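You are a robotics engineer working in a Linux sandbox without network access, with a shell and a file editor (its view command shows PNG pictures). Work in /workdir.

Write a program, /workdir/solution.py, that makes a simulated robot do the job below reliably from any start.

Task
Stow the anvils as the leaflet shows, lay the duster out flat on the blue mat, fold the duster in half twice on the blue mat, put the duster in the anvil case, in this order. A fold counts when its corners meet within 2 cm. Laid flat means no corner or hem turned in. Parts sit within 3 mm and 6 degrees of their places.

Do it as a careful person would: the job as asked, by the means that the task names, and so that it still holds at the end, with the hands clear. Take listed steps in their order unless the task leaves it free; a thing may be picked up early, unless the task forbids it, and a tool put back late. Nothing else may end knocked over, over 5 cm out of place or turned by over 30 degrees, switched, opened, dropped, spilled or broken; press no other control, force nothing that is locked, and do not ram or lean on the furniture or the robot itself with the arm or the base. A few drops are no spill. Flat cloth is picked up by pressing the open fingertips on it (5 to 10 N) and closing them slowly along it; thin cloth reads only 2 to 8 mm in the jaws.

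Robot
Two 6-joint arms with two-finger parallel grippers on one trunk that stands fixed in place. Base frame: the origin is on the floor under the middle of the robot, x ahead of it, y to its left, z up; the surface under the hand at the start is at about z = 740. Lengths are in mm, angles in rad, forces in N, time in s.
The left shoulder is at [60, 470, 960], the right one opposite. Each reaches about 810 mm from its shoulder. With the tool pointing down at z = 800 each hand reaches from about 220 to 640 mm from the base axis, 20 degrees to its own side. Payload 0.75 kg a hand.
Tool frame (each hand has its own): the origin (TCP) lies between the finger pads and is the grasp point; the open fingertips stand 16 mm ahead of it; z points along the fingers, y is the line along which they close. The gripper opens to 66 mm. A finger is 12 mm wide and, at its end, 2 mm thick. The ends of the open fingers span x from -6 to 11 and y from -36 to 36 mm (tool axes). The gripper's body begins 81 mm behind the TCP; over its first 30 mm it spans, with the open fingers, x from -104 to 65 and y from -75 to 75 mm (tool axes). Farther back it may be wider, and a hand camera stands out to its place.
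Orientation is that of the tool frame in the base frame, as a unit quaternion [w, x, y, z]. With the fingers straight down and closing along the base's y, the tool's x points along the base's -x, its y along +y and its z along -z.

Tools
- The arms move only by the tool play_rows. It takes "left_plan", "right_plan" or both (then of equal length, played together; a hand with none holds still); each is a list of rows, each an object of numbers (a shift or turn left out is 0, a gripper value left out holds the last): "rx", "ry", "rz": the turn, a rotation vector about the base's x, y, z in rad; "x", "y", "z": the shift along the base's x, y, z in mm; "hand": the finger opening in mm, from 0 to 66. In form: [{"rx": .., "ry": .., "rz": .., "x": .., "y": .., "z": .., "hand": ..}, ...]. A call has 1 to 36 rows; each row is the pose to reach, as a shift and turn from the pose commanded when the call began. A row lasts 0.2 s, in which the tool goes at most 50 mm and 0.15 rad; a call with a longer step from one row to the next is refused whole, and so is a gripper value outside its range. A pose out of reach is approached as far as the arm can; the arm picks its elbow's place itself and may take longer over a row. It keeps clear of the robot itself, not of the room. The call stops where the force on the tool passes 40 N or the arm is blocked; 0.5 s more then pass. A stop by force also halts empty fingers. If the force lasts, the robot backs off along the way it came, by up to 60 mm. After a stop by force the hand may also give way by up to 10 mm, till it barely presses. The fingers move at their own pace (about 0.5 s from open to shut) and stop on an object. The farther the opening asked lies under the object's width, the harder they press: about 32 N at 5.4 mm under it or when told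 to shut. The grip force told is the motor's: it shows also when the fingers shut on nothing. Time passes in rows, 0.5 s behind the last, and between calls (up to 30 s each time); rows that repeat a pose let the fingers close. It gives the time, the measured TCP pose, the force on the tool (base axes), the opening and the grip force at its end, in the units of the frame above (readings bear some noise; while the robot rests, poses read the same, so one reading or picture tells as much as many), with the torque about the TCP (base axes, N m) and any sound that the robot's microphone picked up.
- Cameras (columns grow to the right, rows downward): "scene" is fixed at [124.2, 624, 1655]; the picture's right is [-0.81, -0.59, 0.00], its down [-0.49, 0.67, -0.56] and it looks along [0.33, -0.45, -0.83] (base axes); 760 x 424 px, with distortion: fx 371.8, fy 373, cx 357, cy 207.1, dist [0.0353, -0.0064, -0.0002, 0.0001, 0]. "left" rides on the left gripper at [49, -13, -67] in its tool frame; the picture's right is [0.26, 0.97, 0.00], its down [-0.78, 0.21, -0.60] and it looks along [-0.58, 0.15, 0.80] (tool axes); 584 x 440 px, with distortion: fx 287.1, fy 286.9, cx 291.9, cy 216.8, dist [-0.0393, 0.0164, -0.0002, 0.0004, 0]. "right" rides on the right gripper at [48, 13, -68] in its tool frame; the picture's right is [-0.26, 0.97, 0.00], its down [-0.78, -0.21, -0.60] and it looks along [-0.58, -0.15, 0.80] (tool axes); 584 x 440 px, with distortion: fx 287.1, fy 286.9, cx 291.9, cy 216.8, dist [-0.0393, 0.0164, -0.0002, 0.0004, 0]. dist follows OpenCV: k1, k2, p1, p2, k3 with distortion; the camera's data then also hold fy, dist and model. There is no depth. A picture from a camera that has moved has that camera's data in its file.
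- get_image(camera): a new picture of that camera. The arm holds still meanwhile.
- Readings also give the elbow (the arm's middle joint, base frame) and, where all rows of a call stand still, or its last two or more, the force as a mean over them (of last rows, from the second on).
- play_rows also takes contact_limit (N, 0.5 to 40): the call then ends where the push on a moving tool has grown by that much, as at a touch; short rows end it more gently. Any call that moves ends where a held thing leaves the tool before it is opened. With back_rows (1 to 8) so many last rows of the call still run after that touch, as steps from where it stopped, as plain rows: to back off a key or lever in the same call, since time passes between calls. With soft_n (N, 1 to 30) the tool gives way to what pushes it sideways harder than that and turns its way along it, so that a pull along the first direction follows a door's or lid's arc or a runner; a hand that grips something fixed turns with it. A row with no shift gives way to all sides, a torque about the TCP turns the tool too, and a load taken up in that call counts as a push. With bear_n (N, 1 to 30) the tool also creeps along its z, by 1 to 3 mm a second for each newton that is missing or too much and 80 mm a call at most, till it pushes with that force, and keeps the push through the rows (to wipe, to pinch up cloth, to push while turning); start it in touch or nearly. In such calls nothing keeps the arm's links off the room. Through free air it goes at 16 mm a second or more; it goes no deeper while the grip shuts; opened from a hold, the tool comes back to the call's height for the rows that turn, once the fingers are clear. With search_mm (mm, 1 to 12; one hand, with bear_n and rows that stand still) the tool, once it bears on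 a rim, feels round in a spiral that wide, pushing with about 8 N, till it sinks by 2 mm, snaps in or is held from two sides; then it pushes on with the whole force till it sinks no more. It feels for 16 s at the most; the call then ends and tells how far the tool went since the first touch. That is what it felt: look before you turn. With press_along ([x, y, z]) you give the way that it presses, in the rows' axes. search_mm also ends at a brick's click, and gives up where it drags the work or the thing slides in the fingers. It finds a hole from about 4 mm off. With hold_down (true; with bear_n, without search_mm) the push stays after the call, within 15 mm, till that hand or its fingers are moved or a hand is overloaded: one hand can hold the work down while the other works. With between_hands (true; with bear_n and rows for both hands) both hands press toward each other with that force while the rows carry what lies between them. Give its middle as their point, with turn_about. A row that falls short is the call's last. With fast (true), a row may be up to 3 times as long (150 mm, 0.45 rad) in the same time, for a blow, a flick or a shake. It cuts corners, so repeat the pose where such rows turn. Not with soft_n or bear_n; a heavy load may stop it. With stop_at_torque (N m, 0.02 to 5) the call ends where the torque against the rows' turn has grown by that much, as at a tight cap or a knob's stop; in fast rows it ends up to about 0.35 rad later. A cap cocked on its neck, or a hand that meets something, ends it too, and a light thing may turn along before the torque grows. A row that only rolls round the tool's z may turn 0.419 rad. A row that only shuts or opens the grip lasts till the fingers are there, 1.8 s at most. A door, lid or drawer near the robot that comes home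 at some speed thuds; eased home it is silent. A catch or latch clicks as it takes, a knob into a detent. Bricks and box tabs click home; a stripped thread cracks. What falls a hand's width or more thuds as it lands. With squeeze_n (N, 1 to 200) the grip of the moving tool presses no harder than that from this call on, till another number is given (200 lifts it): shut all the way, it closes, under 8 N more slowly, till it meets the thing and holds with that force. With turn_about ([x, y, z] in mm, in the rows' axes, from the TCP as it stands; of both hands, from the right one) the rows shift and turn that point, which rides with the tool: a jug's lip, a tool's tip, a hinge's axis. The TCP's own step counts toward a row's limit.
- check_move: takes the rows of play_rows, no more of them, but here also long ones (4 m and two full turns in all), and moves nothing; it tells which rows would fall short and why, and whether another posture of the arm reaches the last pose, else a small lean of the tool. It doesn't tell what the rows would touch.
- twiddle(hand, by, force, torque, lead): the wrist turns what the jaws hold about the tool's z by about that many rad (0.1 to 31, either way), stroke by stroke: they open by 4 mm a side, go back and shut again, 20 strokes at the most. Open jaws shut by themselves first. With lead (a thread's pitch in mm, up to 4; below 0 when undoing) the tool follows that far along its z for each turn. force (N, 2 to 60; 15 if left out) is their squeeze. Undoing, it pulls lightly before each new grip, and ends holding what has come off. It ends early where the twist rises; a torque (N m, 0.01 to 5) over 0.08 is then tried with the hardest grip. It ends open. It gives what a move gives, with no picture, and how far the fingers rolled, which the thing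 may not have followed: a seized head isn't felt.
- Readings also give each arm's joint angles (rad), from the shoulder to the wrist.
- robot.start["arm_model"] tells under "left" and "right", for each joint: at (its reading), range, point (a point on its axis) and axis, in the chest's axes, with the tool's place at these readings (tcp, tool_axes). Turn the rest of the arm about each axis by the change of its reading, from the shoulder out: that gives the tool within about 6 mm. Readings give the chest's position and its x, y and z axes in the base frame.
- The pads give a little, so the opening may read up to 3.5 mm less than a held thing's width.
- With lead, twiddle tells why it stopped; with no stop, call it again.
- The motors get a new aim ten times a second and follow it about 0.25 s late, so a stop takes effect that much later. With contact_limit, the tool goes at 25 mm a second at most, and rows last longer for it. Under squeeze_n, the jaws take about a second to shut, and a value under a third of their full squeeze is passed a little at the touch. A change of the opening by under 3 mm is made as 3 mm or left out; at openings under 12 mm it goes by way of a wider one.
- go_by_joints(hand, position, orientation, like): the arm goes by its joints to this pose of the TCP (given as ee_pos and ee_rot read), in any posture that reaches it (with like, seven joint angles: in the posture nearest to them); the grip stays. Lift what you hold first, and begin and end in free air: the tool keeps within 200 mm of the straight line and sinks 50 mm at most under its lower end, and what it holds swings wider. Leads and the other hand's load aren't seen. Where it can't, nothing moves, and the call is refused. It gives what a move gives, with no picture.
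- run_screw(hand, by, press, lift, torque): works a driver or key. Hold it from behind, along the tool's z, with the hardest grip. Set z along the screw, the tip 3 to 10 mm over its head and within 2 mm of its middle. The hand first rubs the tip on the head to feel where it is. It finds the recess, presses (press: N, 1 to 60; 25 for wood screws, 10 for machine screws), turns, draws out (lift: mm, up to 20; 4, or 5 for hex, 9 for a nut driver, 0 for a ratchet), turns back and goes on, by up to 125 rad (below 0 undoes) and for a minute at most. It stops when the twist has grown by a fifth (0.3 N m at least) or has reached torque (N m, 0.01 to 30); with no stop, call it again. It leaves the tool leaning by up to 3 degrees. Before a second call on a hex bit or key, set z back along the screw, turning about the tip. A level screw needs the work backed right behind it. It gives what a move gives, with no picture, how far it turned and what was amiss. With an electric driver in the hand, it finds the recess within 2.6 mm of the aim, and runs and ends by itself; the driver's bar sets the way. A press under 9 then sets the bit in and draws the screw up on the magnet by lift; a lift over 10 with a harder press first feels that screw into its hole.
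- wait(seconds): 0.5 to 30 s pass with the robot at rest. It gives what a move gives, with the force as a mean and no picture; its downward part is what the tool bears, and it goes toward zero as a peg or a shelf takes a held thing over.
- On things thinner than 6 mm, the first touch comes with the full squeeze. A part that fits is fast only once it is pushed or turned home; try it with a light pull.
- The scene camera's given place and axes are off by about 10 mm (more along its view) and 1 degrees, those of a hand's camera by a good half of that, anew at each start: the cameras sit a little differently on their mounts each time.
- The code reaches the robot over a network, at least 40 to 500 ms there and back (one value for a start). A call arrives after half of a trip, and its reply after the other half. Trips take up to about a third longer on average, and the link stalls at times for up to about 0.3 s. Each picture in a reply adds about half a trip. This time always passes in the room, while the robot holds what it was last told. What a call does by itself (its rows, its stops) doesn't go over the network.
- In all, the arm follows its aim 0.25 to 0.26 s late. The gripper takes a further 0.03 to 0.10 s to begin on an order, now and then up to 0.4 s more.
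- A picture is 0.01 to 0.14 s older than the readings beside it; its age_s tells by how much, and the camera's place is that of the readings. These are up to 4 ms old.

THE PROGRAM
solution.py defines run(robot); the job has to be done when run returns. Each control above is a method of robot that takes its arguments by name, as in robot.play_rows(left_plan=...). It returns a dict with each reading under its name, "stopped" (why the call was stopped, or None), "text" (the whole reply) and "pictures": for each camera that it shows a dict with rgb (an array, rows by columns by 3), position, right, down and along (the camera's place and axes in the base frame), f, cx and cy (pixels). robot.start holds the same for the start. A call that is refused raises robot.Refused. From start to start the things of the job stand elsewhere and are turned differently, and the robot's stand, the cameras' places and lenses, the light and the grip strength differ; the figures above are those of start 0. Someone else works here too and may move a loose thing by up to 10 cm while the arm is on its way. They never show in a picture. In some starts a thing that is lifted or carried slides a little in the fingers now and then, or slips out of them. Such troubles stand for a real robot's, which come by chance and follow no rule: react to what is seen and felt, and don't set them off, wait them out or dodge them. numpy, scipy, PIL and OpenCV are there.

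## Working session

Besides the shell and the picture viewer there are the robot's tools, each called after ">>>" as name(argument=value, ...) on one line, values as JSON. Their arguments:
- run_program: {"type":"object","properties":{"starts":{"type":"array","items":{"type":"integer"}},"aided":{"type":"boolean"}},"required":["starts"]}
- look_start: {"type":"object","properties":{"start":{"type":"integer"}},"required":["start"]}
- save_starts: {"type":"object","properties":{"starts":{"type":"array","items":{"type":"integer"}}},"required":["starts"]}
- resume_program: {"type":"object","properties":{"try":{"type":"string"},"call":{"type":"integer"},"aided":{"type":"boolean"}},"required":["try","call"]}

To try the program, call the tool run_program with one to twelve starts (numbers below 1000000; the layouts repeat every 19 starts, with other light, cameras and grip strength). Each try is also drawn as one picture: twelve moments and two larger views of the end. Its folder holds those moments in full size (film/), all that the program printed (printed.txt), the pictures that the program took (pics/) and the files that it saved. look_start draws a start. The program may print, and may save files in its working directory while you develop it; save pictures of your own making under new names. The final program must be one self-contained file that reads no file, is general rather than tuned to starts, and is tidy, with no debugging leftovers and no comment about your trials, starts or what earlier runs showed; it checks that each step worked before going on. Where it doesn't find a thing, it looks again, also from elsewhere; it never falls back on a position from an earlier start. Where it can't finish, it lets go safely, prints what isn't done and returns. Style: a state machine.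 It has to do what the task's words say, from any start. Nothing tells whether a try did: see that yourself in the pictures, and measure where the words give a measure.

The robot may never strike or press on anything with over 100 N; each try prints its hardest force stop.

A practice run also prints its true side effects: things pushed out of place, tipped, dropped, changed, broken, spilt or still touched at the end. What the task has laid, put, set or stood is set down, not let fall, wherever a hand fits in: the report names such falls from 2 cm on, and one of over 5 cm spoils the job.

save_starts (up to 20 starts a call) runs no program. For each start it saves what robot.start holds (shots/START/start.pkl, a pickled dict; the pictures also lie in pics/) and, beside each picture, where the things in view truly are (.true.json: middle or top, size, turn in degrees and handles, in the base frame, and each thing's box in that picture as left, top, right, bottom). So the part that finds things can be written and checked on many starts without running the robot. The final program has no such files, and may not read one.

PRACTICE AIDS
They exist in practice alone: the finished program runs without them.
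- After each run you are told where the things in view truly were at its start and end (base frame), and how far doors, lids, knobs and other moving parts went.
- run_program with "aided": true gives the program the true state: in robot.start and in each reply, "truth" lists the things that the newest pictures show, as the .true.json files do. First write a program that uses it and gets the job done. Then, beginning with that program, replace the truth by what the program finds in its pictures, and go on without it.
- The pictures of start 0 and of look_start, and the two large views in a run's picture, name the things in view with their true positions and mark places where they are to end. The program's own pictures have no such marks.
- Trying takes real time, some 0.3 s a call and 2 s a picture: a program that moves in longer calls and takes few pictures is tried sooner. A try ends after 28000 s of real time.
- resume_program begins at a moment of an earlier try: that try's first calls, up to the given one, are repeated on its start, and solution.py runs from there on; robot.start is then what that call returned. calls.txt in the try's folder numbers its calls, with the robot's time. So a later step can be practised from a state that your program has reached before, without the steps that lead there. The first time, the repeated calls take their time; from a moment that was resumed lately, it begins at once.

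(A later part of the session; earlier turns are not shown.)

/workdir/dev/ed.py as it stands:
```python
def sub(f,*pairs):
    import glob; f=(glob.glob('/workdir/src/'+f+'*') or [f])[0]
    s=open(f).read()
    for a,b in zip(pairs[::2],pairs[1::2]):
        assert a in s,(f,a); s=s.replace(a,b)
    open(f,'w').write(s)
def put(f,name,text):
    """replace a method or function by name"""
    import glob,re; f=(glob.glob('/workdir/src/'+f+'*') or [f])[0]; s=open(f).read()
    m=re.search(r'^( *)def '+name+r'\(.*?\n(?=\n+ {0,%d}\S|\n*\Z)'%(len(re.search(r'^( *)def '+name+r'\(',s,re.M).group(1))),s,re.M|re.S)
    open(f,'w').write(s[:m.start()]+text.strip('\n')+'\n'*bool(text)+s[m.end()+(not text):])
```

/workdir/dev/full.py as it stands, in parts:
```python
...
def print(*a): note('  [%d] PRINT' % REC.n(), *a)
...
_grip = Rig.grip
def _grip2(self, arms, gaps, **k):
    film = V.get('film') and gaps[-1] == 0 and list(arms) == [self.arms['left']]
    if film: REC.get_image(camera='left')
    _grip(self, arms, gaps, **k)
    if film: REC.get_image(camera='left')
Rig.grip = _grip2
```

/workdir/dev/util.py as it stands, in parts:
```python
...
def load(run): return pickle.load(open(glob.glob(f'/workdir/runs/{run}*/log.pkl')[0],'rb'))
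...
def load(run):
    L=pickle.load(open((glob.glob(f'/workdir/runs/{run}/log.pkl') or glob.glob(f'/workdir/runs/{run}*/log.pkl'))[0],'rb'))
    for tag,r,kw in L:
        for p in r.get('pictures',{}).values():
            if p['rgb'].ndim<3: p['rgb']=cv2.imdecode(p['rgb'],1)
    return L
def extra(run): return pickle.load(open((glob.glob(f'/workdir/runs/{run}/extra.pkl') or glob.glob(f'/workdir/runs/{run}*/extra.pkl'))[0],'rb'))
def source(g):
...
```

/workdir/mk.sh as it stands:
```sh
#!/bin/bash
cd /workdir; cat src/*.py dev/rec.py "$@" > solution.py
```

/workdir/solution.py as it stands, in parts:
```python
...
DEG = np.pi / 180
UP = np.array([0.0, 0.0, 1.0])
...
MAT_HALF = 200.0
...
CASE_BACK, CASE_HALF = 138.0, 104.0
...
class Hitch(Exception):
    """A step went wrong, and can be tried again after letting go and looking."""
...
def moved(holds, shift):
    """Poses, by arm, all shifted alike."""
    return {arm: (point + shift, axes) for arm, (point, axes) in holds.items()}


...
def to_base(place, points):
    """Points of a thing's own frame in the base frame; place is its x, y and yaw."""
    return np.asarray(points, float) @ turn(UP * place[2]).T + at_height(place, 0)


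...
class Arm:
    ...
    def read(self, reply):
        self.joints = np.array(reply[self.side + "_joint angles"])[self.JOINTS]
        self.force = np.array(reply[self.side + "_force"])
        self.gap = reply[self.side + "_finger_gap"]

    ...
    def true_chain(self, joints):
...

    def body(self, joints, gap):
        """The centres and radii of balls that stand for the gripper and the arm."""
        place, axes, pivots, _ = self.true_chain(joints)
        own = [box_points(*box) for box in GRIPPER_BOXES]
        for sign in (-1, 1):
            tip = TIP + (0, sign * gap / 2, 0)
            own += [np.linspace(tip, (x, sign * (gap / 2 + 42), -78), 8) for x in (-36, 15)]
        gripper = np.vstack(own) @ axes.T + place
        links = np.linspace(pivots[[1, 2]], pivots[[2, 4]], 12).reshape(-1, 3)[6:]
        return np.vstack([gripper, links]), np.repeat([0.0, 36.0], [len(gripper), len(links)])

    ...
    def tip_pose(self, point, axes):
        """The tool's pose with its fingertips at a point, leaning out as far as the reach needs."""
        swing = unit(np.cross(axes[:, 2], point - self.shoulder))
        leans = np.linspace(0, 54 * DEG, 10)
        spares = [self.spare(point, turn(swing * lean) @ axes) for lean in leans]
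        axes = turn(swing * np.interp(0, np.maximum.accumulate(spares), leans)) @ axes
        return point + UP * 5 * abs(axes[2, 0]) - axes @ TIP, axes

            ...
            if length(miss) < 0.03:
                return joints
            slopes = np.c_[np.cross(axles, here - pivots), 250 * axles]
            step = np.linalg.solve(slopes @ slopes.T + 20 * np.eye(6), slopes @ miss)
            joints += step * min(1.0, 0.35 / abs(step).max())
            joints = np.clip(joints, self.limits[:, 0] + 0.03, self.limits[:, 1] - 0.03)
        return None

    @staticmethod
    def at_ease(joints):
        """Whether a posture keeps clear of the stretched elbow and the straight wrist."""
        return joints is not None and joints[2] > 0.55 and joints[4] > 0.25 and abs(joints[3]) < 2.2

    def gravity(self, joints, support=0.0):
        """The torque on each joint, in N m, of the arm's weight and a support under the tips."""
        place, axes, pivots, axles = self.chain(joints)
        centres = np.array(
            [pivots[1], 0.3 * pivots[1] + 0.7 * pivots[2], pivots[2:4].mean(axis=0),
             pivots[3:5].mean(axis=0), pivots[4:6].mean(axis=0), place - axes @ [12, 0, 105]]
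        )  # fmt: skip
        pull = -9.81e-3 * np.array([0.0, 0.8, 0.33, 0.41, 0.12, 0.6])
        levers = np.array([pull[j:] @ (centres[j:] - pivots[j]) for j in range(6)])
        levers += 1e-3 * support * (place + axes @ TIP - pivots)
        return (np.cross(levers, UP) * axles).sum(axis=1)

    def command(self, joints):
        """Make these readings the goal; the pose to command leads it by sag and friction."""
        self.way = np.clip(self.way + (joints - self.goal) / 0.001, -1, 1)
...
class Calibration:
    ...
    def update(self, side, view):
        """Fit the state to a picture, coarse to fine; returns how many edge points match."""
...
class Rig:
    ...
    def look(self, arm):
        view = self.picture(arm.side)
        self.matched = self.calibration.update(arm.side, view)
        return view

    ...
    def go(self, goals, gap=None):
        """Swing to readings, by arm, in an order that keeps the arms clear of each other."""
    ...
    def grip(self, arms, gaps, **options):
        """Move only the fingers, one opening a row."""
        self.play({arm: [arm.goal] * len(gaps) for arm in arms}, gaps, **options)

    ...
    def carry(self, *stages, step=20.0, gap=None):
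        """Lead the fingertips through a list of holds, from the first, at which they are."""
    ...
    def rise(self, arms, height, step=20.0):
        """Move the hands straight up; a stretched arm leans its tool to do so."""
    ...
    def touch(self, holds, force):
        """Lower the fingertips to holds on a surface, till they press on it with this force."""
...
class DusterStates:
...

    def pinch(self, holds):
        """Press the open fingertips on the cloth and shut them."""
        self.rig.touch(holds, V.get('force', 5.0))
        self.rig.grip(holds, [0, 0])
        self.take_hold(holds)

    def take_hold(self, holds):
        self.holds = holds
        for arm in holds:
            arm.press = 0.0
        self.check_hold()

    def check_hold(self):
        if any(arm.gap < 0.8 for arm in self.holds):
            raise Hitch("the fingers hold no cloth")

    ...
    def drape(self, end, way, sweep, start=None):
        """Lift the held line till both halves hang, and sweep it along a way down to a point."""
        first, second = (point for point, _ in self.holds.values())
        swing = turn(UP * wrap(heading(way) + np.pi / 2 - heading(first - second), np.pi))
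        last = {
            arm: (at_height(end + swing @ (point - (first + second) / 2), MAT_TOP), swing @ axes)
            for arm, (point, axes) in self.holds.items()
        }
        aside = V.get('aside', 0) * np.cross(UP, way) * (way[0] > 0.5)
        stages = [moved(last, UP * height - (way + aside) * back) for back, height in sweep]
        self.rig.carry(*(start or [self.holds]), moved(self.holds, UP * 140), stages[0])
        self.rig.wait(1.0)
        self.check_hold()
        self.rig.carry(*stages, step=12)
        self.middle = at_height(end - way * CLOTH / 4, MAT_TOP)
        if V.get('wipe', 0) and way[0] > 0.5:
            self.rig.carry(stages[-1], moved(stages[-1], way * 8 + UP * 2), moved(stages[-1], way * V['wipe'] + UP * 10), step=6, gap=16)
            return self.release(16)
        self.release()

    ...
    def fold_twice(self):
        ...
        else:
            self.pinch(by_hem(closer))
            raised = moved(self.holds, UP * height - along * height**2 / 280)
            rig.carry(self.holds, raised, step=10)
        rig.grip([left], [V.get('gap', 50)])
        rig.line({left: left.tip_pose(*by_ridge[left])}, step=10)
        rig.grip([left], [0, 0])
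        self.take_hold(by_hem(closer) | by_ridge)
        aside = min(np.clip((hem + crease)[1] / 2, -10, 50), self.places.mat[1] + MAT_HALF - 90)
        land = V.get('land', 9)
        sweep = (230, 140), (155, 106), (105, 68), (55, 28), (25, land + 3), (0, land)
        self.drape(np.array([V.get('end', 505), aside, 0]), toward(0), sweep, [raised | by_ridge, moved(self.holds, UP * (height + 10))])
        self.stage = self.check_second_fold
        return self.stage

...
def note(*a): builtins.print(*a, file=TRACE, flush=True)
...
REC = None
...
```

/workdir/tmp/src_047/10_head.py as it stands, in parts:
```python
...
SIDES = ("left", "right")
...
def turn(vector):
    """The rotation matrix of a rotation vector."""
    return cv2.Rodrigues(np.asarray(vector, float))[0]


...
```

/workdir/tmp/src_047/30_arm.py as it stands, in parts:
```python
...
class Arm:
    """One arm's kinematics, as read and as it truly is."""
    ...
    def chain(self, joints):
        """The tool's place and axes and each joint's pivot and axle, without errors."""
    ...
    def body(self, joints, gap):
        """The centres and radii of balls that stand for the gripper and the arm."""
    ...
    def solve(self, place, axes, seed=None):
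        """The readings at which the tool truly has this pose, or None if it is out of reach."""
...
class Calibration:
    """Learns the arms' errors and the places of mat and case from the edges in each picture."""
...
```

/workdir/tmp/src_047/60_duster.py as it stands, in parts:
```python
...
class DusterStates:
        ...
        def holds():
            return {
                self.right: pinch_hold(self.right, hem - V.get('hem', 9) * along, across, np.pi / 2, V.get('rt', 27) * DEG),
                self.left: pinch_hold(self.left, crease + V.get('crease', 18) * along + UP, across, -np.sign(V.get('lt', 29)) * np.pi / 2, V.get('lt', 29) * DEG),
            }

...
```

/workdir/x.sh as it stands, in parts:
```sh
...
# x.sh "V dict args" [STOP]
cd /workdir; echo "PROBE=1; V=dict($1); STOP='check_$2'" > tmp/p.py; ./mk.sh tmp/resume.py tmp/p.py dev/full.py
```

```bash
cd /workdir && cat dev/util.py dev/rec.py dev/ed.py; grep -l "meet the other" runs/04*/trace.txt runs/03*/trace.txt; grep -h "meet the other" runs/048_start0/trace.txt
```

```text
import pickle,cv2,numpy as np,glob,json,sys
def load(run): return pickle.load(open(glob.glob(f'/workdir/runs/{run}*/log.pkl')[0],'rb'))
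def pics(log,cam=None):
    out=[]
    for tag,r,cmd in log:
        for c,p in r.get('pictures',{}).items():
            if cam in(None,c): out.append((tag,c,p,r))
    return out
def sheet(ims,name,cols=3,labels=None,scale=1):
    ims=[cv2.resize(np.ascontiguousarray(i),None,fx=scale,fy=scale,interpolation=cv2.INTER_CUBIC if scale>1 else cv2.INTER_AREA) for i in ims]
    h=max(i.shape[0] for i in ims); w=max(i.shape[1] for i in ims)
    rows=(len(ims)+cols-1)//cols
    S=np.zeros((rows*h,cols*w,3),np.uint8)
    for k,i in enumerate(ims):
        if i.ndim==2: i=np.dstack([i]*3)
        y,x=k//cols*h,k%cols*w
        S[y:y+i.shape[0],x:x+i.shape[1]]=i[:,:,::-1]
        cv2.putText(S,str(labels[k] if labels else k),(x+5,y+18),0,0.55,(255,0,255),2)
    cv2.imwrite(name,S)
def load(run):
    L=pickle.load(open((glob.glob(f'/workdir/runs/{run}/log.pkl') or glob.glob(f'/workdir/runs/{run}*/log.pkl'))[0],'rb'))
    for tag,r,kw in L:
        for p in r.get('pictures',{}).values():
            if p['rgb'].ndim<3: p['rgb']=cv2.imdecode(p['rgb'],1)
    return L
def extra(run): return pickle.load(open((glob.glob(f'/workdir/runs/{run}/extra.pkl') or glob.glob(f'/workdir/runs/{run}*/extra.pkl'))[0],'rb'))
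def source(g):
    exec(''.join(open(f).read() for f in sorted(glob.glob('/workdir/src/*.py'))),g)
    np.set_printoptions(precision=1,suppress=True,linewidth=200)
    def view_of(L,X,n):
        x=X[n]; v=g['View'](L[n][1]['pictures'][x['side']],x['white']); v.place,v.axes,v.tool=x['place'],x['axes'],x['tool']; v.fingers=g['finger_mask'](v,x['gap']); v.mat=x['state'][40:43]; v.case=x['state'][43:]
        T={}
        for t,r,k in L[:n+1]:
            for o in r.get('truth') or []: T[o['name']]=o
        v.truth=T; v.mine=lambda p: g['to_base'](v.mat,np.array(p,float)-[*T['blue mat']['top'][:2],0])
        return v
    g['view_of']=view_of

import os
if os.path.exists('/workdir/tmp/a.png'): os.remove('/workdir/tmp/a.png')


import builtins, pickle, time, traceback
np.set_printoptions(suppress=True, linewidth=200, precision=1)
TRACE = open('trace.txt', 'w')
def note(*a): builtins.print(*a, file=TRACE, flush=True)
class Recorder:
    def __init__(s, robot):
        s._r = robot; s.start = robot.start; s.Refused = robot.Refused; s.last = robot.start
        s.log = [('start', s.pack(robot.start), {})]; s.extra = {}; s.things = {}; s.keep(robot.start)
    def keep(s, r):
        for t in r.get('truth') or []: s.things[t['name']] = t
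    def pack(s, r):
        r = dict(r)
        r['pictures'] = {c: {**p, 'rgb': cv2.imencode('.png', p['rgb'])[1]} for c, p in r.get('pictures', {}).items()}
        return r
    def __getattr__(s, name):
        def call(**kw):
            r = getattr(s._r, name)(**kw); s.last = r; s.keep(r)
            s.log.append((name, s.pack(r), kw))
            odd = [l for l in r['text'].split('\n') if not l.startswith(('left_', 'right_', 'chest', 'clock', 'taken', 'stops so far')) and 'joints allow' not in l]
            if odd and not r['stopped']: note('  [%d]' % (len(s.log) - 1), name, r['stopped'] or odd)
            return r
        return call
    def n(s): return len(s.log) - 1
    def save(s):
        pickle.dump(s.log, open('log.pkl', 'wb')); pickle.dump(s.extra, open('extra.pkl', 'wb'))
REC = None
_update = Calibration.update
def _update2(self, side, view, *a, **k):
    m = _update(self, side, view, *a, **k)
    REC.extra[REC.n()] = dict(side=side, place=view.place, axes=view.axes, tool=view.tool, white=view.white, gap=self.arms[side].gap, matched=m,
                              state=self.state.copy(), spread=self.spread.copy(), mounts=dict(self.mounts), joints=self.arms[side].joints.copy(), holes=list(self.empty_holes),
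                              arms={s: dict(aim=a.aim, goal=a.goal.copy(), way=a.way.copy(), aim_known=a.aim_known) for s, a in self.arms.items()})
    return m
Calibration.update = _update2
def run(robot):
    global REC
    REC = Recorder(robot); t = time.time()
    try: main(REC)
    except Exception: note(traceback.format_exc()); builtins.print(traceback.format_exc()[-40:])
    finally: REC.save()
def _box(x, y, z): return np.array(np.meshgrid(*[np.linspace(*v, 1 + int(np.ceil((v[1] - v[0]) / 14))) for v in (x, y, z)])).reshape(3, -1).T
def body(arm, q, gap):
    p, ax, pv, al = arm.true_chain(q); cy = -13 if arm.side == 'left' else 13
    own = [_box((-35, 35), (-52, 52), (-135, -78)), _box((-104, -35), (-22, 22), (-135, -96)), _box((33, 65), (cy - 16, cy + 16), (-92, -60)), _box((-30, 30), (-30, 30), (-215, -135))]
    own += [np.linspace((4, s * gap / 2, 16), (x, s * (gap / 2 + 42), -78), 8) for s in (-1, 1) for x in (-36, 15)]
    P = np.vstack(own) @ ax.T + p; F = np.vstack([np.linspace(pv[2], pv[4], 14), np.linspace(pv[1], pv[2], 8)[3:]])
    return np.vstack([P, F]), np.r_[np.zeros(len(P)), np.full(len(F), 36)]
def boxdist(P, lo, hi): return length(np.maximum(0, np.maximum(np.array(lo) - P, P - np.array(hi))))
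def clearance(cal, Q, gaps):
    from scipy.spatial.distance import cdist
    B = {s: body(a, Q[s], gaps[s]) for s, a in cal.arms.items()}
    out = {'arms': (cdist(B['left'][0], B['right'][0]) - B['left'][1][:, None] - B['right'][1]).min()}
    for s, (P, r) in B.items():
        out[s + ' platform'] = (boxdist(P, (-300, -700, 0), (200, 700, 830)) - r).min(); O = to_own(cal.case, P)
        out[s + ' case'] = min((boxdist(O, lo, hi) - r).min() for lo, hi in (((-138, -104, 0), (-130, 104, 776)), ((-138, -104, 0), (138, -96, 776)), ((-138, 96, 0), (138, 104, 776)), ((58, -104, 0), (138, 104, 780))))
        out[s + ' leaflet'] = (705 + 0.3 * (P[:, 2] - 740) - P[:, 0] - r).min()
    return out
_play = Rig.play
def _play2(self, paths, gaps=None, **k):
    worst = {}; n = len(next(iter(paths.values())))
    for i in range(n):
        Q = {s: paths[a][i] if a in paths else a.joints for s, a in self.arms.items()}
        G = {s: max(a.gap, np.max(gaps)) if a in paths and gaps is not None else a.gap for s, a in self.arms.items()}
        for key, v in clearance(self.calibration, Q, G).items(): worst[key] = min(v, worst.get(key, 999))
    bad = {key: round(v) for key, v in worst.items() if v < (0.5 if 'case' in key and JOB.duster is None else 10 if 'platform' not in key else 0)}
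    if bad and bad != getattr(self, 'bad', 0): note('  [%d] CLOSE' % (REC.n() + 1), bad)
    self.bad = bad
    return _play(self, paths, gaps, **k)
Rig.play = _play2
def sub(f,*pairs):
    import glob; f=(glob.glob('/workdir/src/'+f+'*') or [f])[0]
    s=open(f).read()
    for a,b in zip(pairs[::2],pairs[1::2]):
        assert a in s,(f,a); s=s.replace(a,b)
    open(f,'w').write(s)
def put(f,name,text):
    """replace a method or function by name"""
    import glob,re; f=(glob.glob('/workdir/src/'+f+'*') or [f])[0]; s=open(f).read()
    m=re.search(r'^( *)def '+name+r'\(.*?\n(?=\n+ {0,%d}\S|\n*\Z)'%(len(re.search(r'^( *)def '+name+r'\(',s,re.M).group(1))),s,re.M|re.S)
    open(f,'w').write(s[:m.start()]+text.strip('\n')+'\n'*bool(text)+s[m.end()+(not text):])
runs/048_start0/trace.txt
runs/036_start0/trace.txt
runs/037_start10/trace.txt
  [96] play_rows ['left hand out of reach, approached as far as the arm can: row 8 (row 8: the arm would meet the other arm; short by 15.0 mm and 0.017 rad)']
```

```bash
cd /workdir && cat > dev/meet.py <<'E'
import sys; sys.path.insert(0,'/workdir/dev')
from util import *
source(globals())
import re
for d in sorted(sum([glob.glob(f'/workdir/runs/{r}*') for r in sys.argv[1:]],[])):
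    d=d.split('/')[-1]; L=pickle.load(open(f'/workdir/runs/{d}/log.pkl','rb')); X=extra(d)
    st=X.get('start') or L[0][1]
    if 'arm_model' not in st: continue
    c=Calibration(st); last=None; out=[]
    for n,(t,x,k) in enumerate(L):
        if 'left_plan' in k and 'right_plan' in k and len(k['left_plan'])>9 and last['left_finger_gap']<9 and last['right_finger_gap']<9:
            cl=[]; q={s:np.array(last[s+'_joint angles'])[Arm.JOINTS] for s in SIDES}; p0={s:c.arms[s].chain(q[s])[:2] for s in SIDES}
            for rl,rr in zip(k['left_plan'],k['right_plan']):
                B=[]
                for s,r in zip(SIDES,(rl,rr)):
                    qq=c.arms[s].solve(p0[s][0]+[r['x'],r['y'],r['z']],turn([r['rx'],r['ry'],r['rz']])@p0[s][1],q[s]); q[s]=q[s] if qq is None else qq; B.append(c.arms[s].body(q[s],4))
                D=cdist(B[0][0],B[1][0])-B[0][1][:,None]-B[1][1]; i,j=np.unravel_index(D.argmin(),D.shape)
                own=lambda s,p:(p-c.arms[s].chain(q[s])[0])@c.arms[s].chain(q[s])[1]
                cl.append((D.min(),own('left',B[0][0][i]).round(),own('right',B[1][0][j]).round()))
            m=min(range(len(cl)),key=lambda i:cl[i][0]); 
            out.append(f"{n}:{cl[m][0]:.0f}@{m+1}")
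            if 'meet' in x['text']: print(d,n,[round(a[0]) for a in cl],cl[m][1:],re.findall('row.*',x['text']))
    print(d,*out)
E
python dev/meet.py 048 047 036_start0 037_start10
```

```text
Traceback (most recent call last):
  File "/workdir/dev/meet.py", line 11, in <module>
    if 'left_plan' in k and 'right_plan' in k and len(k['left_plan'])>9 and last['left_finger_gap']<9 and last['right_finger_gap']<9:
                                                                            ~~~~^^^^^^^^^^^^^^^^^^^
TypeError: 'NoneType' object is not subscriptable
```

```bash
cd /workdir && sed -i "s/^    print(d,\*out)/        if 'left_finger_gap' in x: last=x\n    print(d,*out)/" dev/meet.py && python dev/meet.py 048 047 036_start0 037_start10
```

```text
036_start0
037_start10 121 [15, 14, 12, 10, 8, 6, 6, 20, 29, 38, 48, 59, 69, 77, 81, 85, 86] (array([-104.,  -22., -135.]), array([  52.,  -57., -227.])) ['row 6 (row 6: the arm would meet the other arm; short by 13.0 mm and 0.0 rad)']
037_start10 121:6@7
047_start0 13:24@3 35:25@1
048_start0 96 [25, 22, 20, 19, 17, 16, 16, 12, 14, 15, 10, 12, 24, 30, 34, 35] (array([  30.,  -30., -215.]), array([-104.,   22., -122.])) ['row 8 (row 8: the arm would meet the other arm; short by 15.0 mm and 0.017 rad)']
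048_start0 96:10@11
048_start11
048_start12 58:64@7 60:67@13 74:36@6 81:29@2 86:24@1
048_start13 99:38@6 101:28@16
048_start14 61:68@7 63:70@12 76:53@6 83:44@1 88:35@1
048_start16 125:34@7 127:26@14
048_start17 116:42@6 118:29@17
048_start2 76:44@6 78:33@14
048_start3 72:32@14 74:37@3
048_start5 114:64@6 116:58@14
048_start6 96:52@5 98:41@15
048_start9 114:43@6 116:33@16
```

```bash
cd /workdir && python - <<'E'
import sys; sys.path.insert(0,'dev')
from ed import *
sub('30','''    def body(self, joints, gap):
        """The centres and radii of balls that stand for the gripper and the arm."""
        place, axes, pivots, _ = self.true_chain(joints)''','''    def body(self, joints, gap, as_read=False):
        """The centres and radii of balls that stand for the gripper and the arm."""
        place, axes, pivots, _ = self.chain(joints) if as_read else self.true_chain(joints)''')
put('40','clearance','''
    def room(self, readings, gap=50.0, as_read=False):
        """How near the arms are to each other at readings, by arm."""
        (first, radii), (second, others) = (arm.body(readings[arm], gap, as_read) for arm in readings)
        return (cdist(first, second) - radii[:, None] - others).min()

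    def clearance(self, plan):
        """How near the arms come to each other on a list of swings, at each of their stages."""
        now, gaps = {arm: arm.goal for arm in self.arms.values()}, []
        for goals in plan:
            for stage in zip(*(np.linspace(now[arm], goals.get(arm, now[arm]), 12) for arm in now)):
                gaps.append(self.room(dict(zip(now, stage))))
            now.update(goals)
        return gaps

    def apart(self, holds):
        """Two holds, with the hands leaned to their sides till the robot takes them to be clear."""
        for lean in np.arange(0, 21, 4) * DEG:
            leaned = {
                arm: (point, turn([-lean * arm.sign, 0, 0]) @ axes) for arm, (point, axes) in holds.items()
            }
            if self.room(self.readings(leaned), 4.0, as_read=True) > 28:
                break
        return leaned
''')
put('40','reach','''
    @staticmethod
    def readings(holds):
        """The joint readings for holds, by arm: points for the fingertips with the tools' axes."""
        goals = {arm: arm.solve(*arm.tip_pose(*hold)) for arm, hold in holds.items()}
        if any(joints is None for joints in goals.values()):
            raise Hitch("a hold is out of reach")
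        return goals

    def reach(self, holds, gap=None):
        self.go(self.readings(holds), gap)
''')
put('60','pinch','''
    def pinch(self, holds):
        """Press the open fingertips on the cloth and shut them; harder, where they get nothing."""
        empty, gap = holds, max(arm.gap for arm in holds)
        for force in (5.0, 7.5, 10.0):
            if empty is not holds:
                self.rig.rise(empty, 15)
                self.rig.grip(empty, [gap])
            self.rig.touch(empty, force)
            self.rig.grip(empty, [0, 0])
            empty = {arm: hold for arm, hold in holds.items() if arm.gap < 0.8}
            if not empty:
                break
        self.take_hold(holds)
''')
sub('60',"stages = [moved(last, UP * height - (way + aside) * back) for back, height in sweep]\n        self.rig.carry(*(start or [self.holds]), moved(self.holds, UP * 140), stages[0])",
"stages = [self.rig.apart(moved(last, UP * height - (way + aside) * back)) for back, height in sweep]\n        self.rig.carry(*(start or [self.holds]), self.rig.apart(moved(self.holds, UP * 140)), stages[0])",
"aside = min(np.clip((hem + crease)[1] / 2, -10, 50), self.places.mat[1] + MAT_HALF - 90)",
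"wall = to_base(self.places.case, (-85, -CASE_HALF, 0))\n        aside = min(np.clip((hem + crease)[1] / 2, -10, 50), wall[1] - 130)")
s=open('dev/full.py').read()
s=s.replace("""    if film: REC.get_image(camera='left')
    _grip(self, arms, gaps, **k)
    if film: REC.get_image(camera='left')""","""    if film: REC.get_image(camera='left'); self.look(self.arms['right'])
    _grip(self, arms, gaps, **k)
    if gaps[-1] == 0 and JOB.duster and min(a.gap for a in arms) < 0.8: note('  EMPTY', REC.n(), *[a.side for a in arms if a.gap < 0.8])""").replace("12, 2","14, 2")
open('dev/full.py','w').write(s)
E
cat > tmp/p.py <<'E'
SKIP=1; PROBE=1; V=dict(film=1,land=4)
VS={(0,5,9,13):dict(tent=50,crease=30,gap=36),(2,6,11,16):dict(tent=35,crease=40,gap=40),(3,12,14,17):dict(tent=42,crease=30,gap=46)}
E
./mk.sh tmp/p.py dev/full.py; python -c "import ast;ast.parse(open('solution.py').read())"
```

```text
(no output)
```

>>> run_program(starts=[0,2,3,5,6,9,11,12,13,14,16,17], aided=true)

```text
start 0: the program ran to its end; ended at 321 s after 158 calls; force stops 0; side effects: none; picture: runs/049_start0/film.png
truly, at the start (base frame, mm): flat anvil middle [343.0, 333.0, 760.0], turned -102.0 degrees; vee anvil middle [315.0, 492.0, 763.0], turned 25.0 degrees; ball anvil middle [454.0, 553.0, 765.0], turned -93.0 degrees; spot anvil middle [284.0, 243.0, 767.0], turned -85.0 degrees; duster middle [484.0, -240.0, 741.0], its own corners [[300.0, -336.0, 741.0], [569.0, -420.0, 742.0], [658.0, -151.0, 743.0], [390.0, -67.0, 743.0]], 100% lying open; blue mat top [485.0, 25.0, 742.0], turned -90.0 degrees; anvil case top [488.0, 345.0, 748.0], turned -90.0 degrees; anvil case middle [525.0, 345.0, 760.0], turned -90.0 degrees
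truly, at the end (base frame, mm): flat anvil middle [343.0, 333.0, 760.0], turned -102.0 degrees; vee anvil middle [315.0, 492.0, 763.0], turned 25.0 degrees; ball anvil middle [454.0, 553.0, 765.0], turned -93.0 degrees; spot anvil middle [284.0, 243.0, 767.0], turned -85.0 degrees; duster middle [489.0, 334.0, 754.0], its own corners [[416.0, 273.0, 753.0], [428.0, 259.0, 749.0], [422.0, 262.0, 751.0], [421.0, 279.0, 752.0]], 27% lying open; anvil case top [488.0, 345.0, 748.0], turned -90.0 degrees; anvil case middle [525.0, 345.0, 760.0], turned -90.0 degrees

start 2: the program ran to its end; ended at 374 s after 155 calls; force stops 1, the hardest at 40 N; side effects: none; picture: runs/049_start2/film.png
truly, at the start (base frame, mm): flat anvil middle [375.0, 476.0, 760.0], turned 47.0 degrees; vee anvil middle [310.0, 388.0, 763.0], turned 111.0 degrees; ball anvil middle [336.0, 327.0, 765.0], turned -102.0 degrees; spot anvil middle [309.0, 252.0, 767.0], turned 49.0 degrees; duster middle [557.0, -354.0, 739.0], its own corners [[395.0, -478.0, 727.0], [673.0, -474.0, 687.0], [713.0, -237.0, 741.0], [434.0, -202.0, 743.0]], 98% lying open; blue mat top [485.0, -25.0, 742.0], turned -90.0 degrees; anvil case top [488.0, 295.0, 748.0], turned -90.0 degrees; anvil case middle [525.0, 295.0, 760.0], turned -90.0 degrees
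truly, at the end (base frame, mm): flat anvil middle [375.0, 476.0, 760.0], turned 47.0 degrees; vee anvil middle [310.0, 388.0, 763.0], turned 111.0 degrees; ball anvil middle [336.0, 327.0, 765.0], turned -102.0 degrees; spot anvil middle [309.0, 252.0, 767.0], turned 49.0 degrees; duster middle [485.0, 277.0, 753.0], its own corners [[414.0, 203.0, 751.0], [427.0, 206.0, 749.0], [416.0, 220.0, 749.0], [415.0, 218.0, 750.0]], 26% lying open; blue mat top [485.0, -25.0, 742.0], turned -90.0 degrees; anvil case top [488.0, 295.0, 748.0], turned -90.0 degrees; anvil case middle [525.0, 295.0, 760.0], turned -90.0 degrees

start 3: the program ran to its end; ended at 241 s after 118 calls; force stops 0; side effects: none; picture: runs/049_start3/film.png
truly, at the start (base frame, mm): flat anvil middle [303.0, 350.0, 760.0], turned -96.0 degrees; vee anvil middle [337.0, 555.0, 763.0], turned -157.0 degrees; ball anvil middle [510.0, 568.0, 765.0], turned 74.0 degrees; spot anvil middle [321.0, 433.0, 767.0], turned -15.0 degrees; duster middle [546.0, -207.0, 741.0], its own corners [[472.0, -396.0, 723.0], [729.0, -286.0, 742.0], [618.0, -25.0, 743.0], [361.0, -139.0, 741.0]], 100% lying open; blue mat top [485.0, 75.0, 742.0], turned -90.0 degrees; anvil case top [488.0, 395.0, 748.0], turned -90.0 degrees; anvil case middle [525.0, 395.0, 760.0], turned -90.0 degrees
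truly, at the end (base frame, mm): flat anvil middle [303.0, 350.0, 760.0], turned -96.0 degrees; vee anvil middle [337.0, 555.0, 763.0], turned -157.0 degrees; ball anvil middle [510.0, 568.0, 765.0], turned 74.0 degrees; spot anvil middle [321.0, 433.0, 767.0], turned -15.0 degrees; duster middle [461.0, 337.0, 763.0], its own corners [[396.0, 352.0, 765.0], [412.0, 244.0, 745.0], [422.0, 229.0, 743.0], [397.0, 312.0, 750.0]], 30% lying open; blue mat top [485.0, 75.0, 742.0], turned -90.0 degrees; anvil case top [488.0, 395.0, 748.0], turned -90.0 degrees; anvil case middle [525.0, 395.0, 760.0], turned -90.0 degrees

start 5: the program ran to its end; ended at 263 s after 118 calls; force stops 0; side effects: none; picture: runs/049_start5/film.png
truly, at the start (base frame, mm): flat anvil middle [332.0, 171.0, 760.0], turned -62.0 degrees; vee anvil middle [402.0, 380.0, 763.0], turned 86.0 degrees; ball anvil middle [464.0, 398.0, 765.0], turned 91.0 degrees; spot anvil middle [292.0, 108.0, 767.0], turned -96.0 degrees; duster middle [427.0, -396.0, 741.0], its own corners [[284.0, -545.0, 741.0], [565.0, -539.0, 742.0], [565.0, -256.0, 743.0], [284.0, -261.0, 743.0]], 100% lying open; blue mat top [485.0, -125.0, 742.0], turned -90.0 degrees; anvil case top [488.0, 195.0, 748.0], turned -90.0 degrees; anvil case middle [525.0, 195.0, 760.0], turned -90.0 degrees; leaflet middle [801.0, 82.0, 873.0], turned -88.0 degrees
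truly, at the end (base frame, mm): flat anvil middle [332.0, 171.0, 760.0], turned -62.0 degrees; vee anvil middle [402.0, 380.0, 763.0], turned 86.0 degrees; ball anvil middle [464.0, 398.0, 765.0], turned 91.0 degrees; spot anvil middle [292.0, 108.0, 767.0], turned -96.0 degrees; duster middle [482.0, 180.0, 753.0], its own corners [[411.0, 119.0, 751.0], [419.0, 111.0, 749.0], [414.0, 114.0, 749.0], [414.0, 118.0, 751.0]], 26% lying open; blue mat top [485.0, -125.0, 742.0], turned -90.0 degrees; anvil case top [488.0, 195.0, 748.0], turned -90.0 degrees; anvil case middle [525.0, 195.0, 760.0], turned -90.0 degrees

start 6: the program ran to its end; ended at 269 s after 138 calls; force stops 0; side effects: none; picture: runs/049_start6/film.png
truly, at the start (base frame, mm): flat anvil middle [343.0, 164.0, 760.0], turned -93.0 degrees; vee anvil middle [349.0, 400.0, 763.0], turned 170.0 degrees; ball anvil middle [328.0, 241.0, 765.0], turned -102.0 degrees; spot anvil middle [299.0, 110.0, 767.0], turned -85.0 degrees; duster middle [524.0, -404.0, 741.0], its own corners [[336.0, -491.0, 741.0], [600.0, -587.0, 734.0], [702.0, -324.0, 741.0], [439.0, -227.0, 743.0]], 100% lying open; blue mat top [485.0, -125.0, 742.0], turned -90.0 degrees; anvil case top [488.0, 195.0, 748.0], turned -90.0 degrees; anvil case middle [525.0, 195.0, 760.0], turned -90.0 degrees
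truly, at the end (base frame, mm): flat anvil middle [343.0, 164.0, 760.0], turned -93.0 degrees; vee anvil middle [349.0, 400.0, 763.0], turned 170.0 degrees; ball anvil middle [328.0, 241.0, 765.0], turned -102.0 degrees; spot anvil middle [299.0, 110.0, 767.0], turned -85.0 degrees; duster middle [490.0, 183.0, 755.0], its own corners [[422.0, 117.0, 749.0], [461.0, 100.0, 772.0], [430.0, 108.0, 749.0], [424.0, 129.0, 750.0]], 29% lying open; blue mat top [485.0, -125.0, 742.0], turned -90.0 degrees; anvil case top [488.0, 195.0, 748.0], turned -90.0 degrees; anvil case middle [525.0, 195.0, 760.0], turned -90.0 degrees

start 9: the program ran to its end; ended at 293 s after 154 calls; force stops 0; side effects: none; picture: runs/049_start9/film.png
truly, at the start (base frame, mm): flat anvil middle [342.0, 278.0, 760.0], turned -99.0 degrees; vee anvil middle [309.0, 382.0, 763.0], turned 5.0 degrees; ball anvil middle [470.0, 454.0, 765.0], turned 21.0 degrees; spot anvil middle [347.0, 214.0, 767.0], turned -99.0 degrees; duster middle [445.0, -344.0, 740.0], its own corners [[287.0, -476.0, 734.0], [566.0, -481.0, 705.0], [597.0, -221.0, 744.0], [317.0, -195.0, 743.0]], 100% lying open; blue mat top [485.0, -25.0, 742.0], turned -90.0 degrees; anvil case top [488.0, 295.0, 748.0], turned -90.0 degrees; anvil case middle [525.0, 295.0, 760.0], turned -90.0 degrees
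truly, at the end (base frame, mm): flat anvil middle [342.0, 278.0, 760.0], turned -99.0 degrees; vee anvil middle [309.0, 382.0, 763.0], turned 5.0 degrees; ball anvil middle [470.0, 454.0, 765.0], turned 21.0 degrees; spot anvil middle [347.0, 214.0, 767.0], turned -99.0 degrees; duster middle [487.0, 275.0, 755.0], its own corners [[407.0, 211.0, 749.0], [427.0, 211.0, 749.0], [412.0, 233.0, 749.0], [406.0, 229.0, 750.0]], 25% lying open; blue mat top [485.0, -25.0, 742.0], turned -90.0 degrees; anvil case top [488.0, 295.0, 748.0], turned -90.0 degrees; anvil case middle [525.0, 295.0, 760.0], turned -90.0 degrees

start 11: the program ran to its end; ended at 299 s after 150 calls; force stops 0; side effects: none; picture: runs/049_start11/film.png
truly, at the start (base frame, mm): flat anvil middle [415.0, 562.0, 760.0], turned 56.0 degrees; vee anvil middle [343.0, 468.0, 763.0], turned -107.0 degrees; ball anvil middle [346.0, 268.0, 765.0], turned 86.0 degrees; spot anvil middle [280.0, 283.0, 767.0], turned 21.0 degrees; duster middle [440.0, -310.0, 738.0], its own corners [[270.0, -426.0, 729.0], [547.0, -422.0, 675.0], [602.0, -202.0, 741.0], [325.0, -152.0, 743.0]], 96% lying open; blue mat top [485.0, 25.0, 742.0], turned -90.0 degrees; anvil case top [488.0, 345.0, 748.0], turned -90.0 degrees; anvil case middle [525.0, 345.0, 760.0], turned -90.0 degrees; brass test panel middle [697.0, 680.0, 810.0], turned -90.0 degrees; red terminal nut middle [620.0, 695.0, 751.0], turned 90.0 degrees; end cap middle [560.0, 730.0, 749.0], turned 90.0 degrees
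truly, at the end (base frame, mm): flat anvil middle [415.0, 562.0, 760.0], turned 56.0 degrees; vee anvil middle [343.0, 468.0, 763.0], turned -107.0 degrees; ball anvil middle [346.0, 268.0, 765.0], turned 86.0 degrees; spot anvil middle [280.0, 283.0, 767.0], turned 21.0 degrees; duster middle [484.0, 327.0, 755.0], its own corners [[408.0, 266.0, 749.0], [438.0, 250.0, 760.0], [422.0, 260.0, 749.0], [414.0, 265.0, 749.0]], 25% lying open; anvil case top [488.0, 345.0, 748.0], turned -90.0 degrees; anvil case middle [525.0, 345.0, 760.0], turned -90.0 degrees

start 12: the program ran to its end; ended at 326 s after 143 calls; force stops 0; side effects: none; picture: runs/049_start12/film.png
truly, at the start (base frame, mm): flat anvil middle [311.0, 203.0, 760.0], turned -113.0 degrees; vee anvil middle [361.0, 377.0, 763.0], turned -47.0 degrees; ball anvil middle [484.0, 415.0, 765.0], turned 87.0 degrees; spot anvil middle [315.0, 99.0, 767.0], turned -71.0 degrees; duster middle [481.0, -409.0, 741.0], its own corners [[334.0, -554.0, 741.0], [616.0, -556.0, 742.0], [623.0, -273.0, 743.0], [341.0, -270.0, 743.0]], 100% lying open; blue mat top [485.0, -125.0, 742.0], turned -90.0 degrees; anvil case top [488.0, 195.0, 748.0], turned -90.0 degrees; anvil case middle [525.0, 195.0, 760.0], turned -90.0 degrees
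truly, at the end (base frame, mm): flat anvil middle [311.0, 203.0, 760.0], turned -113.0 degrees; vee anvil middle [361.0, 377.0, 763.0], turned -47.0 degrees; ball anvil middle [484.0, 415.0, 765.0], turned 87.0 degrees; spot anvil middle [315.0, 99.0, 767.0], turned -71.0 degrees; duster middle [487.0, 180.0, 753.0], its own corners [[414.0, 111.0, 752.0], [421.0, 115.0, 749.0], [417.0, 115.0, 750.0], [415.0, 127.0, 752.0]], 26% lying open; blue mat top [485.0, -125.0, 742.0], turned -90.0 degrees; anvil case top [488.0, 195.0, 748.0], turned -90.0 degrees; anvil case middle [525.0, 195.0, 760.0], turned -90.0 degrees

start 13: the program ran to its end; ended at 345 s after 154 calls; force stops 0; side effects: none; picture: runs/049_start13/film.png
truly, at the start (base frame, mm): flat anvil middle [312.0, 223.0, 760.0], turned -93.0 degrees; vee anvil middle [310.0, 330.0, 763.0], turned 54.0 degrees; ball anvil middle [324.0, 406.0, 765.0], turned -50.0 degrees; spot anvil middle [292.0, 152.0, 767.0], turned -79.0 degrees; duster middle [540.0, -427.0, 734.0], its own corners [[354.0, -520.0, 733.0], [618.0, -519.0, 637.0], [718.0, -351.0, 741.0], [452.0, -257.0, 745.0]], 88% lying open; blue mat top [485.0, -75.0, 742.0], turned -90.0 degrees; anvil case top [488.0, 245.0, 748.0], turned -90.0 degrees; anvil case middle [525.0, 245.0, 760.0], turned -90.0 degrees
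truly, at the end (base frame, mm): flat anvil middle [312.0, 223.0, 760.0], turned -93.0 degrees; vee anvil middle [310.0, 330.0, 763.0], turned 54.0 degrees; ball anvil middle [324.0, 406.0, 765.0], turned -50.0 degrees; spot anvil middle [292.0, 152.0, 767.0], turned -79.0 degrees; duster middle [483.0, 202.0, 762.0], its own corners [[396.0, 203.0, 749.0], [514.0, 80.0, 743.0], [479.0, 91.0, 743.0], [412.0, 192.0, 752.0]], 34% lying open; blue mat top [485.0, -75.0, 742.0], turned -90.0 degrees; anvil case top [488.0, 245.0, 748.0], turned -90.0 degrees; anvil case middle [525.0, 245.0, 760.0], turned -90.0 degrees

start 14: the program ran to its end; ended at 216 s after 109 calls; force stops 0; side effects: none; picture: runs/049_start14/film.png
truly, at the start (base frame, mm): flat anvil middle [290.0, 165.0, 760.0], turned -98.0 degrees; vee anvil middle [392.0, 418.0, 763.0], turned 86.0 degrees; ball anvil middle [300.0, 245.0, 765.0], turned -101.0 degrees; spot anvil middle [346.0, 164.0, 767.0], turned -105.0 degrees; duster middle [553.0, -424.0, 740.0], its own corners [[365.0, -511.0, 741.0], [629.0, -587.0, 703.0], [732.0, -344.0, 741.0], [468.0, -247.0, 743.0]], 100% lying open; blue mat top [485.0, -125.0, 742.0], turned -90.0 degrees; anvil case top [488.0, 195.0, 748.0], turned -90.0 degrees; anvil case middle [525.0, 195.0, 760.0], turned -90.0 degrees
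truly, at the end (base frame, mm): flat anvil middle [290.0, 165.0, 760.0], turned -98.0 degrees; vee anvil middle [392.0, 418.0, 763.0], turned 86.0 degrees; ball anvil middle [300.0, 245.0, 765.0], turned -101.0 degrees; spot anvil middle [346.0, 164.0, 767.0], turned -105.0 degrees; duster middle [487.0, 181.0, 753.0], its own corners [[407.0, 124.0, 751.0], [425.0, 112.0, 749.0], [417.0, 116.0, 750.0], [414.0, 122.0, 751.0]], 26% lying open; blue mat top [485.0, -125.0, 742.0], turned -90.0 degrees; anvil case top [488.0, 195.0, 748.0], turned -90.0 degrees; anvil case middle [525.0, 195.0, 760.0], turned -90.0 degrees

start 16: the program ran to its end; ended at 241 s after 126 calls; force stops 0; side effects: none; picture: runs/049_start16/film.png
truly, at the start (base frame, mm): flat anvil middle [348.0, 309.0, 760.0], turned -92.0 degrees; vee anvil middle [470.0, 465.0, 763.0], turned -107.0 degrees; ball anvil middle [310.0, 400.0, 765.0], turned -49.0 degrees; spot anvil middle [354.0, 219.0, 767.0], turned -111.0 degrees; duster middle [484.0, -308.0, 741.0], its own corners [[316.0, -428.0, 741.0], [594.0, -475.0, 741.0], [645.0, -196.0, 743.0], [368.0, -149.0, 743.0]], 100% lying open; blue mat top [485.0, -25.0, 742.0], turned -90.0 degrees; anvil case top [488.0, 295.0, 748.0], turned -90.0 degrees; anvil case middle [525.0, 295.0, 760.0], turned -90.0 degrees
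truly, at the end (base frame, mm): vee anvil middle [470.0, 465.0, 763.0], turned -107.0 degrees; duster middle [485.0, 282.0, 753.0], its own corners [[417.0, 202.0, 750.0], [424.0, 223.0, 749.0], [415.0, 225.0, 749.0], [415.0, 216.0, 749.0]], 27% lying open; blue mat top [485.0, -25.0, 742.0], turned -90.0 degrees; anvil case top [488.0, 295.0, 748.0], turned -90.0 degrees; anvil case middle [525.0, 295.0, 760.0], turned -90.0 degrees

start 17: the program ran to its end; ended at 385 s after 184 calls; force stops 0; side effects: none; picture: runs/049_start17/film.png
truly, at the start (base frame, mm): flat anvil middle [307.0, 267.0, 760.0], turned -108.0 degrees; vee anvil middle [317.0, 395.0, 763.0], turned 34.0 degrees; ball anvil middle [460.0, 499.0, 765.0], turned -53.0 degrees; spot anvil middle [298.0, 194.0, 767.0], turned 86.0 degrees; duster middle [494.0, -379.0, 733.0], its own corners [[318.0, -471.0, 713.0], [590.0, -468.0, 644.0], [664.0, -286.0, 741.0], [390.0, -219.0, 744.0]], 86% lying open; blue mat top [485.0, -25.0, 742.0], turned -90.0 degrees; anvil case top [488.0, 295.0, 748.0], turned -90.0 degrees; anvil case middle [525.0, 295.0, 760.0], turned -90.0 degrees
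truly, at the end (base frame, mm): flat anvil middle [307.0, 267.0, 760.0], turned -108.0 degrees; vee anvil middle [317.0, 395.0, 763.0], turned 34.0 degrees; ball anvil middle [460.0, 499.0, 765.0], turned -53.0 degrees; spot anvil middle [298.0, 194.0, 767.0], turned 86.0 degrees; duster middle [492.0, 279.0, 754.0], its own corners [[420.0, 220.0, 756.0], [440.0, 200.0, 760.0], [431.0, 200.0, 762.0], [428.0, 221.0, 754.0]], 28% lying open; blue mat top [485.0, -25.0, 742.0], turned -90.0 degrees; anvil case top [488.0, 295.0, 748.0], turned -90.0 degrees; anvil case middle [525.0, 295.0, 760.0], turned -90.0 degrees
```

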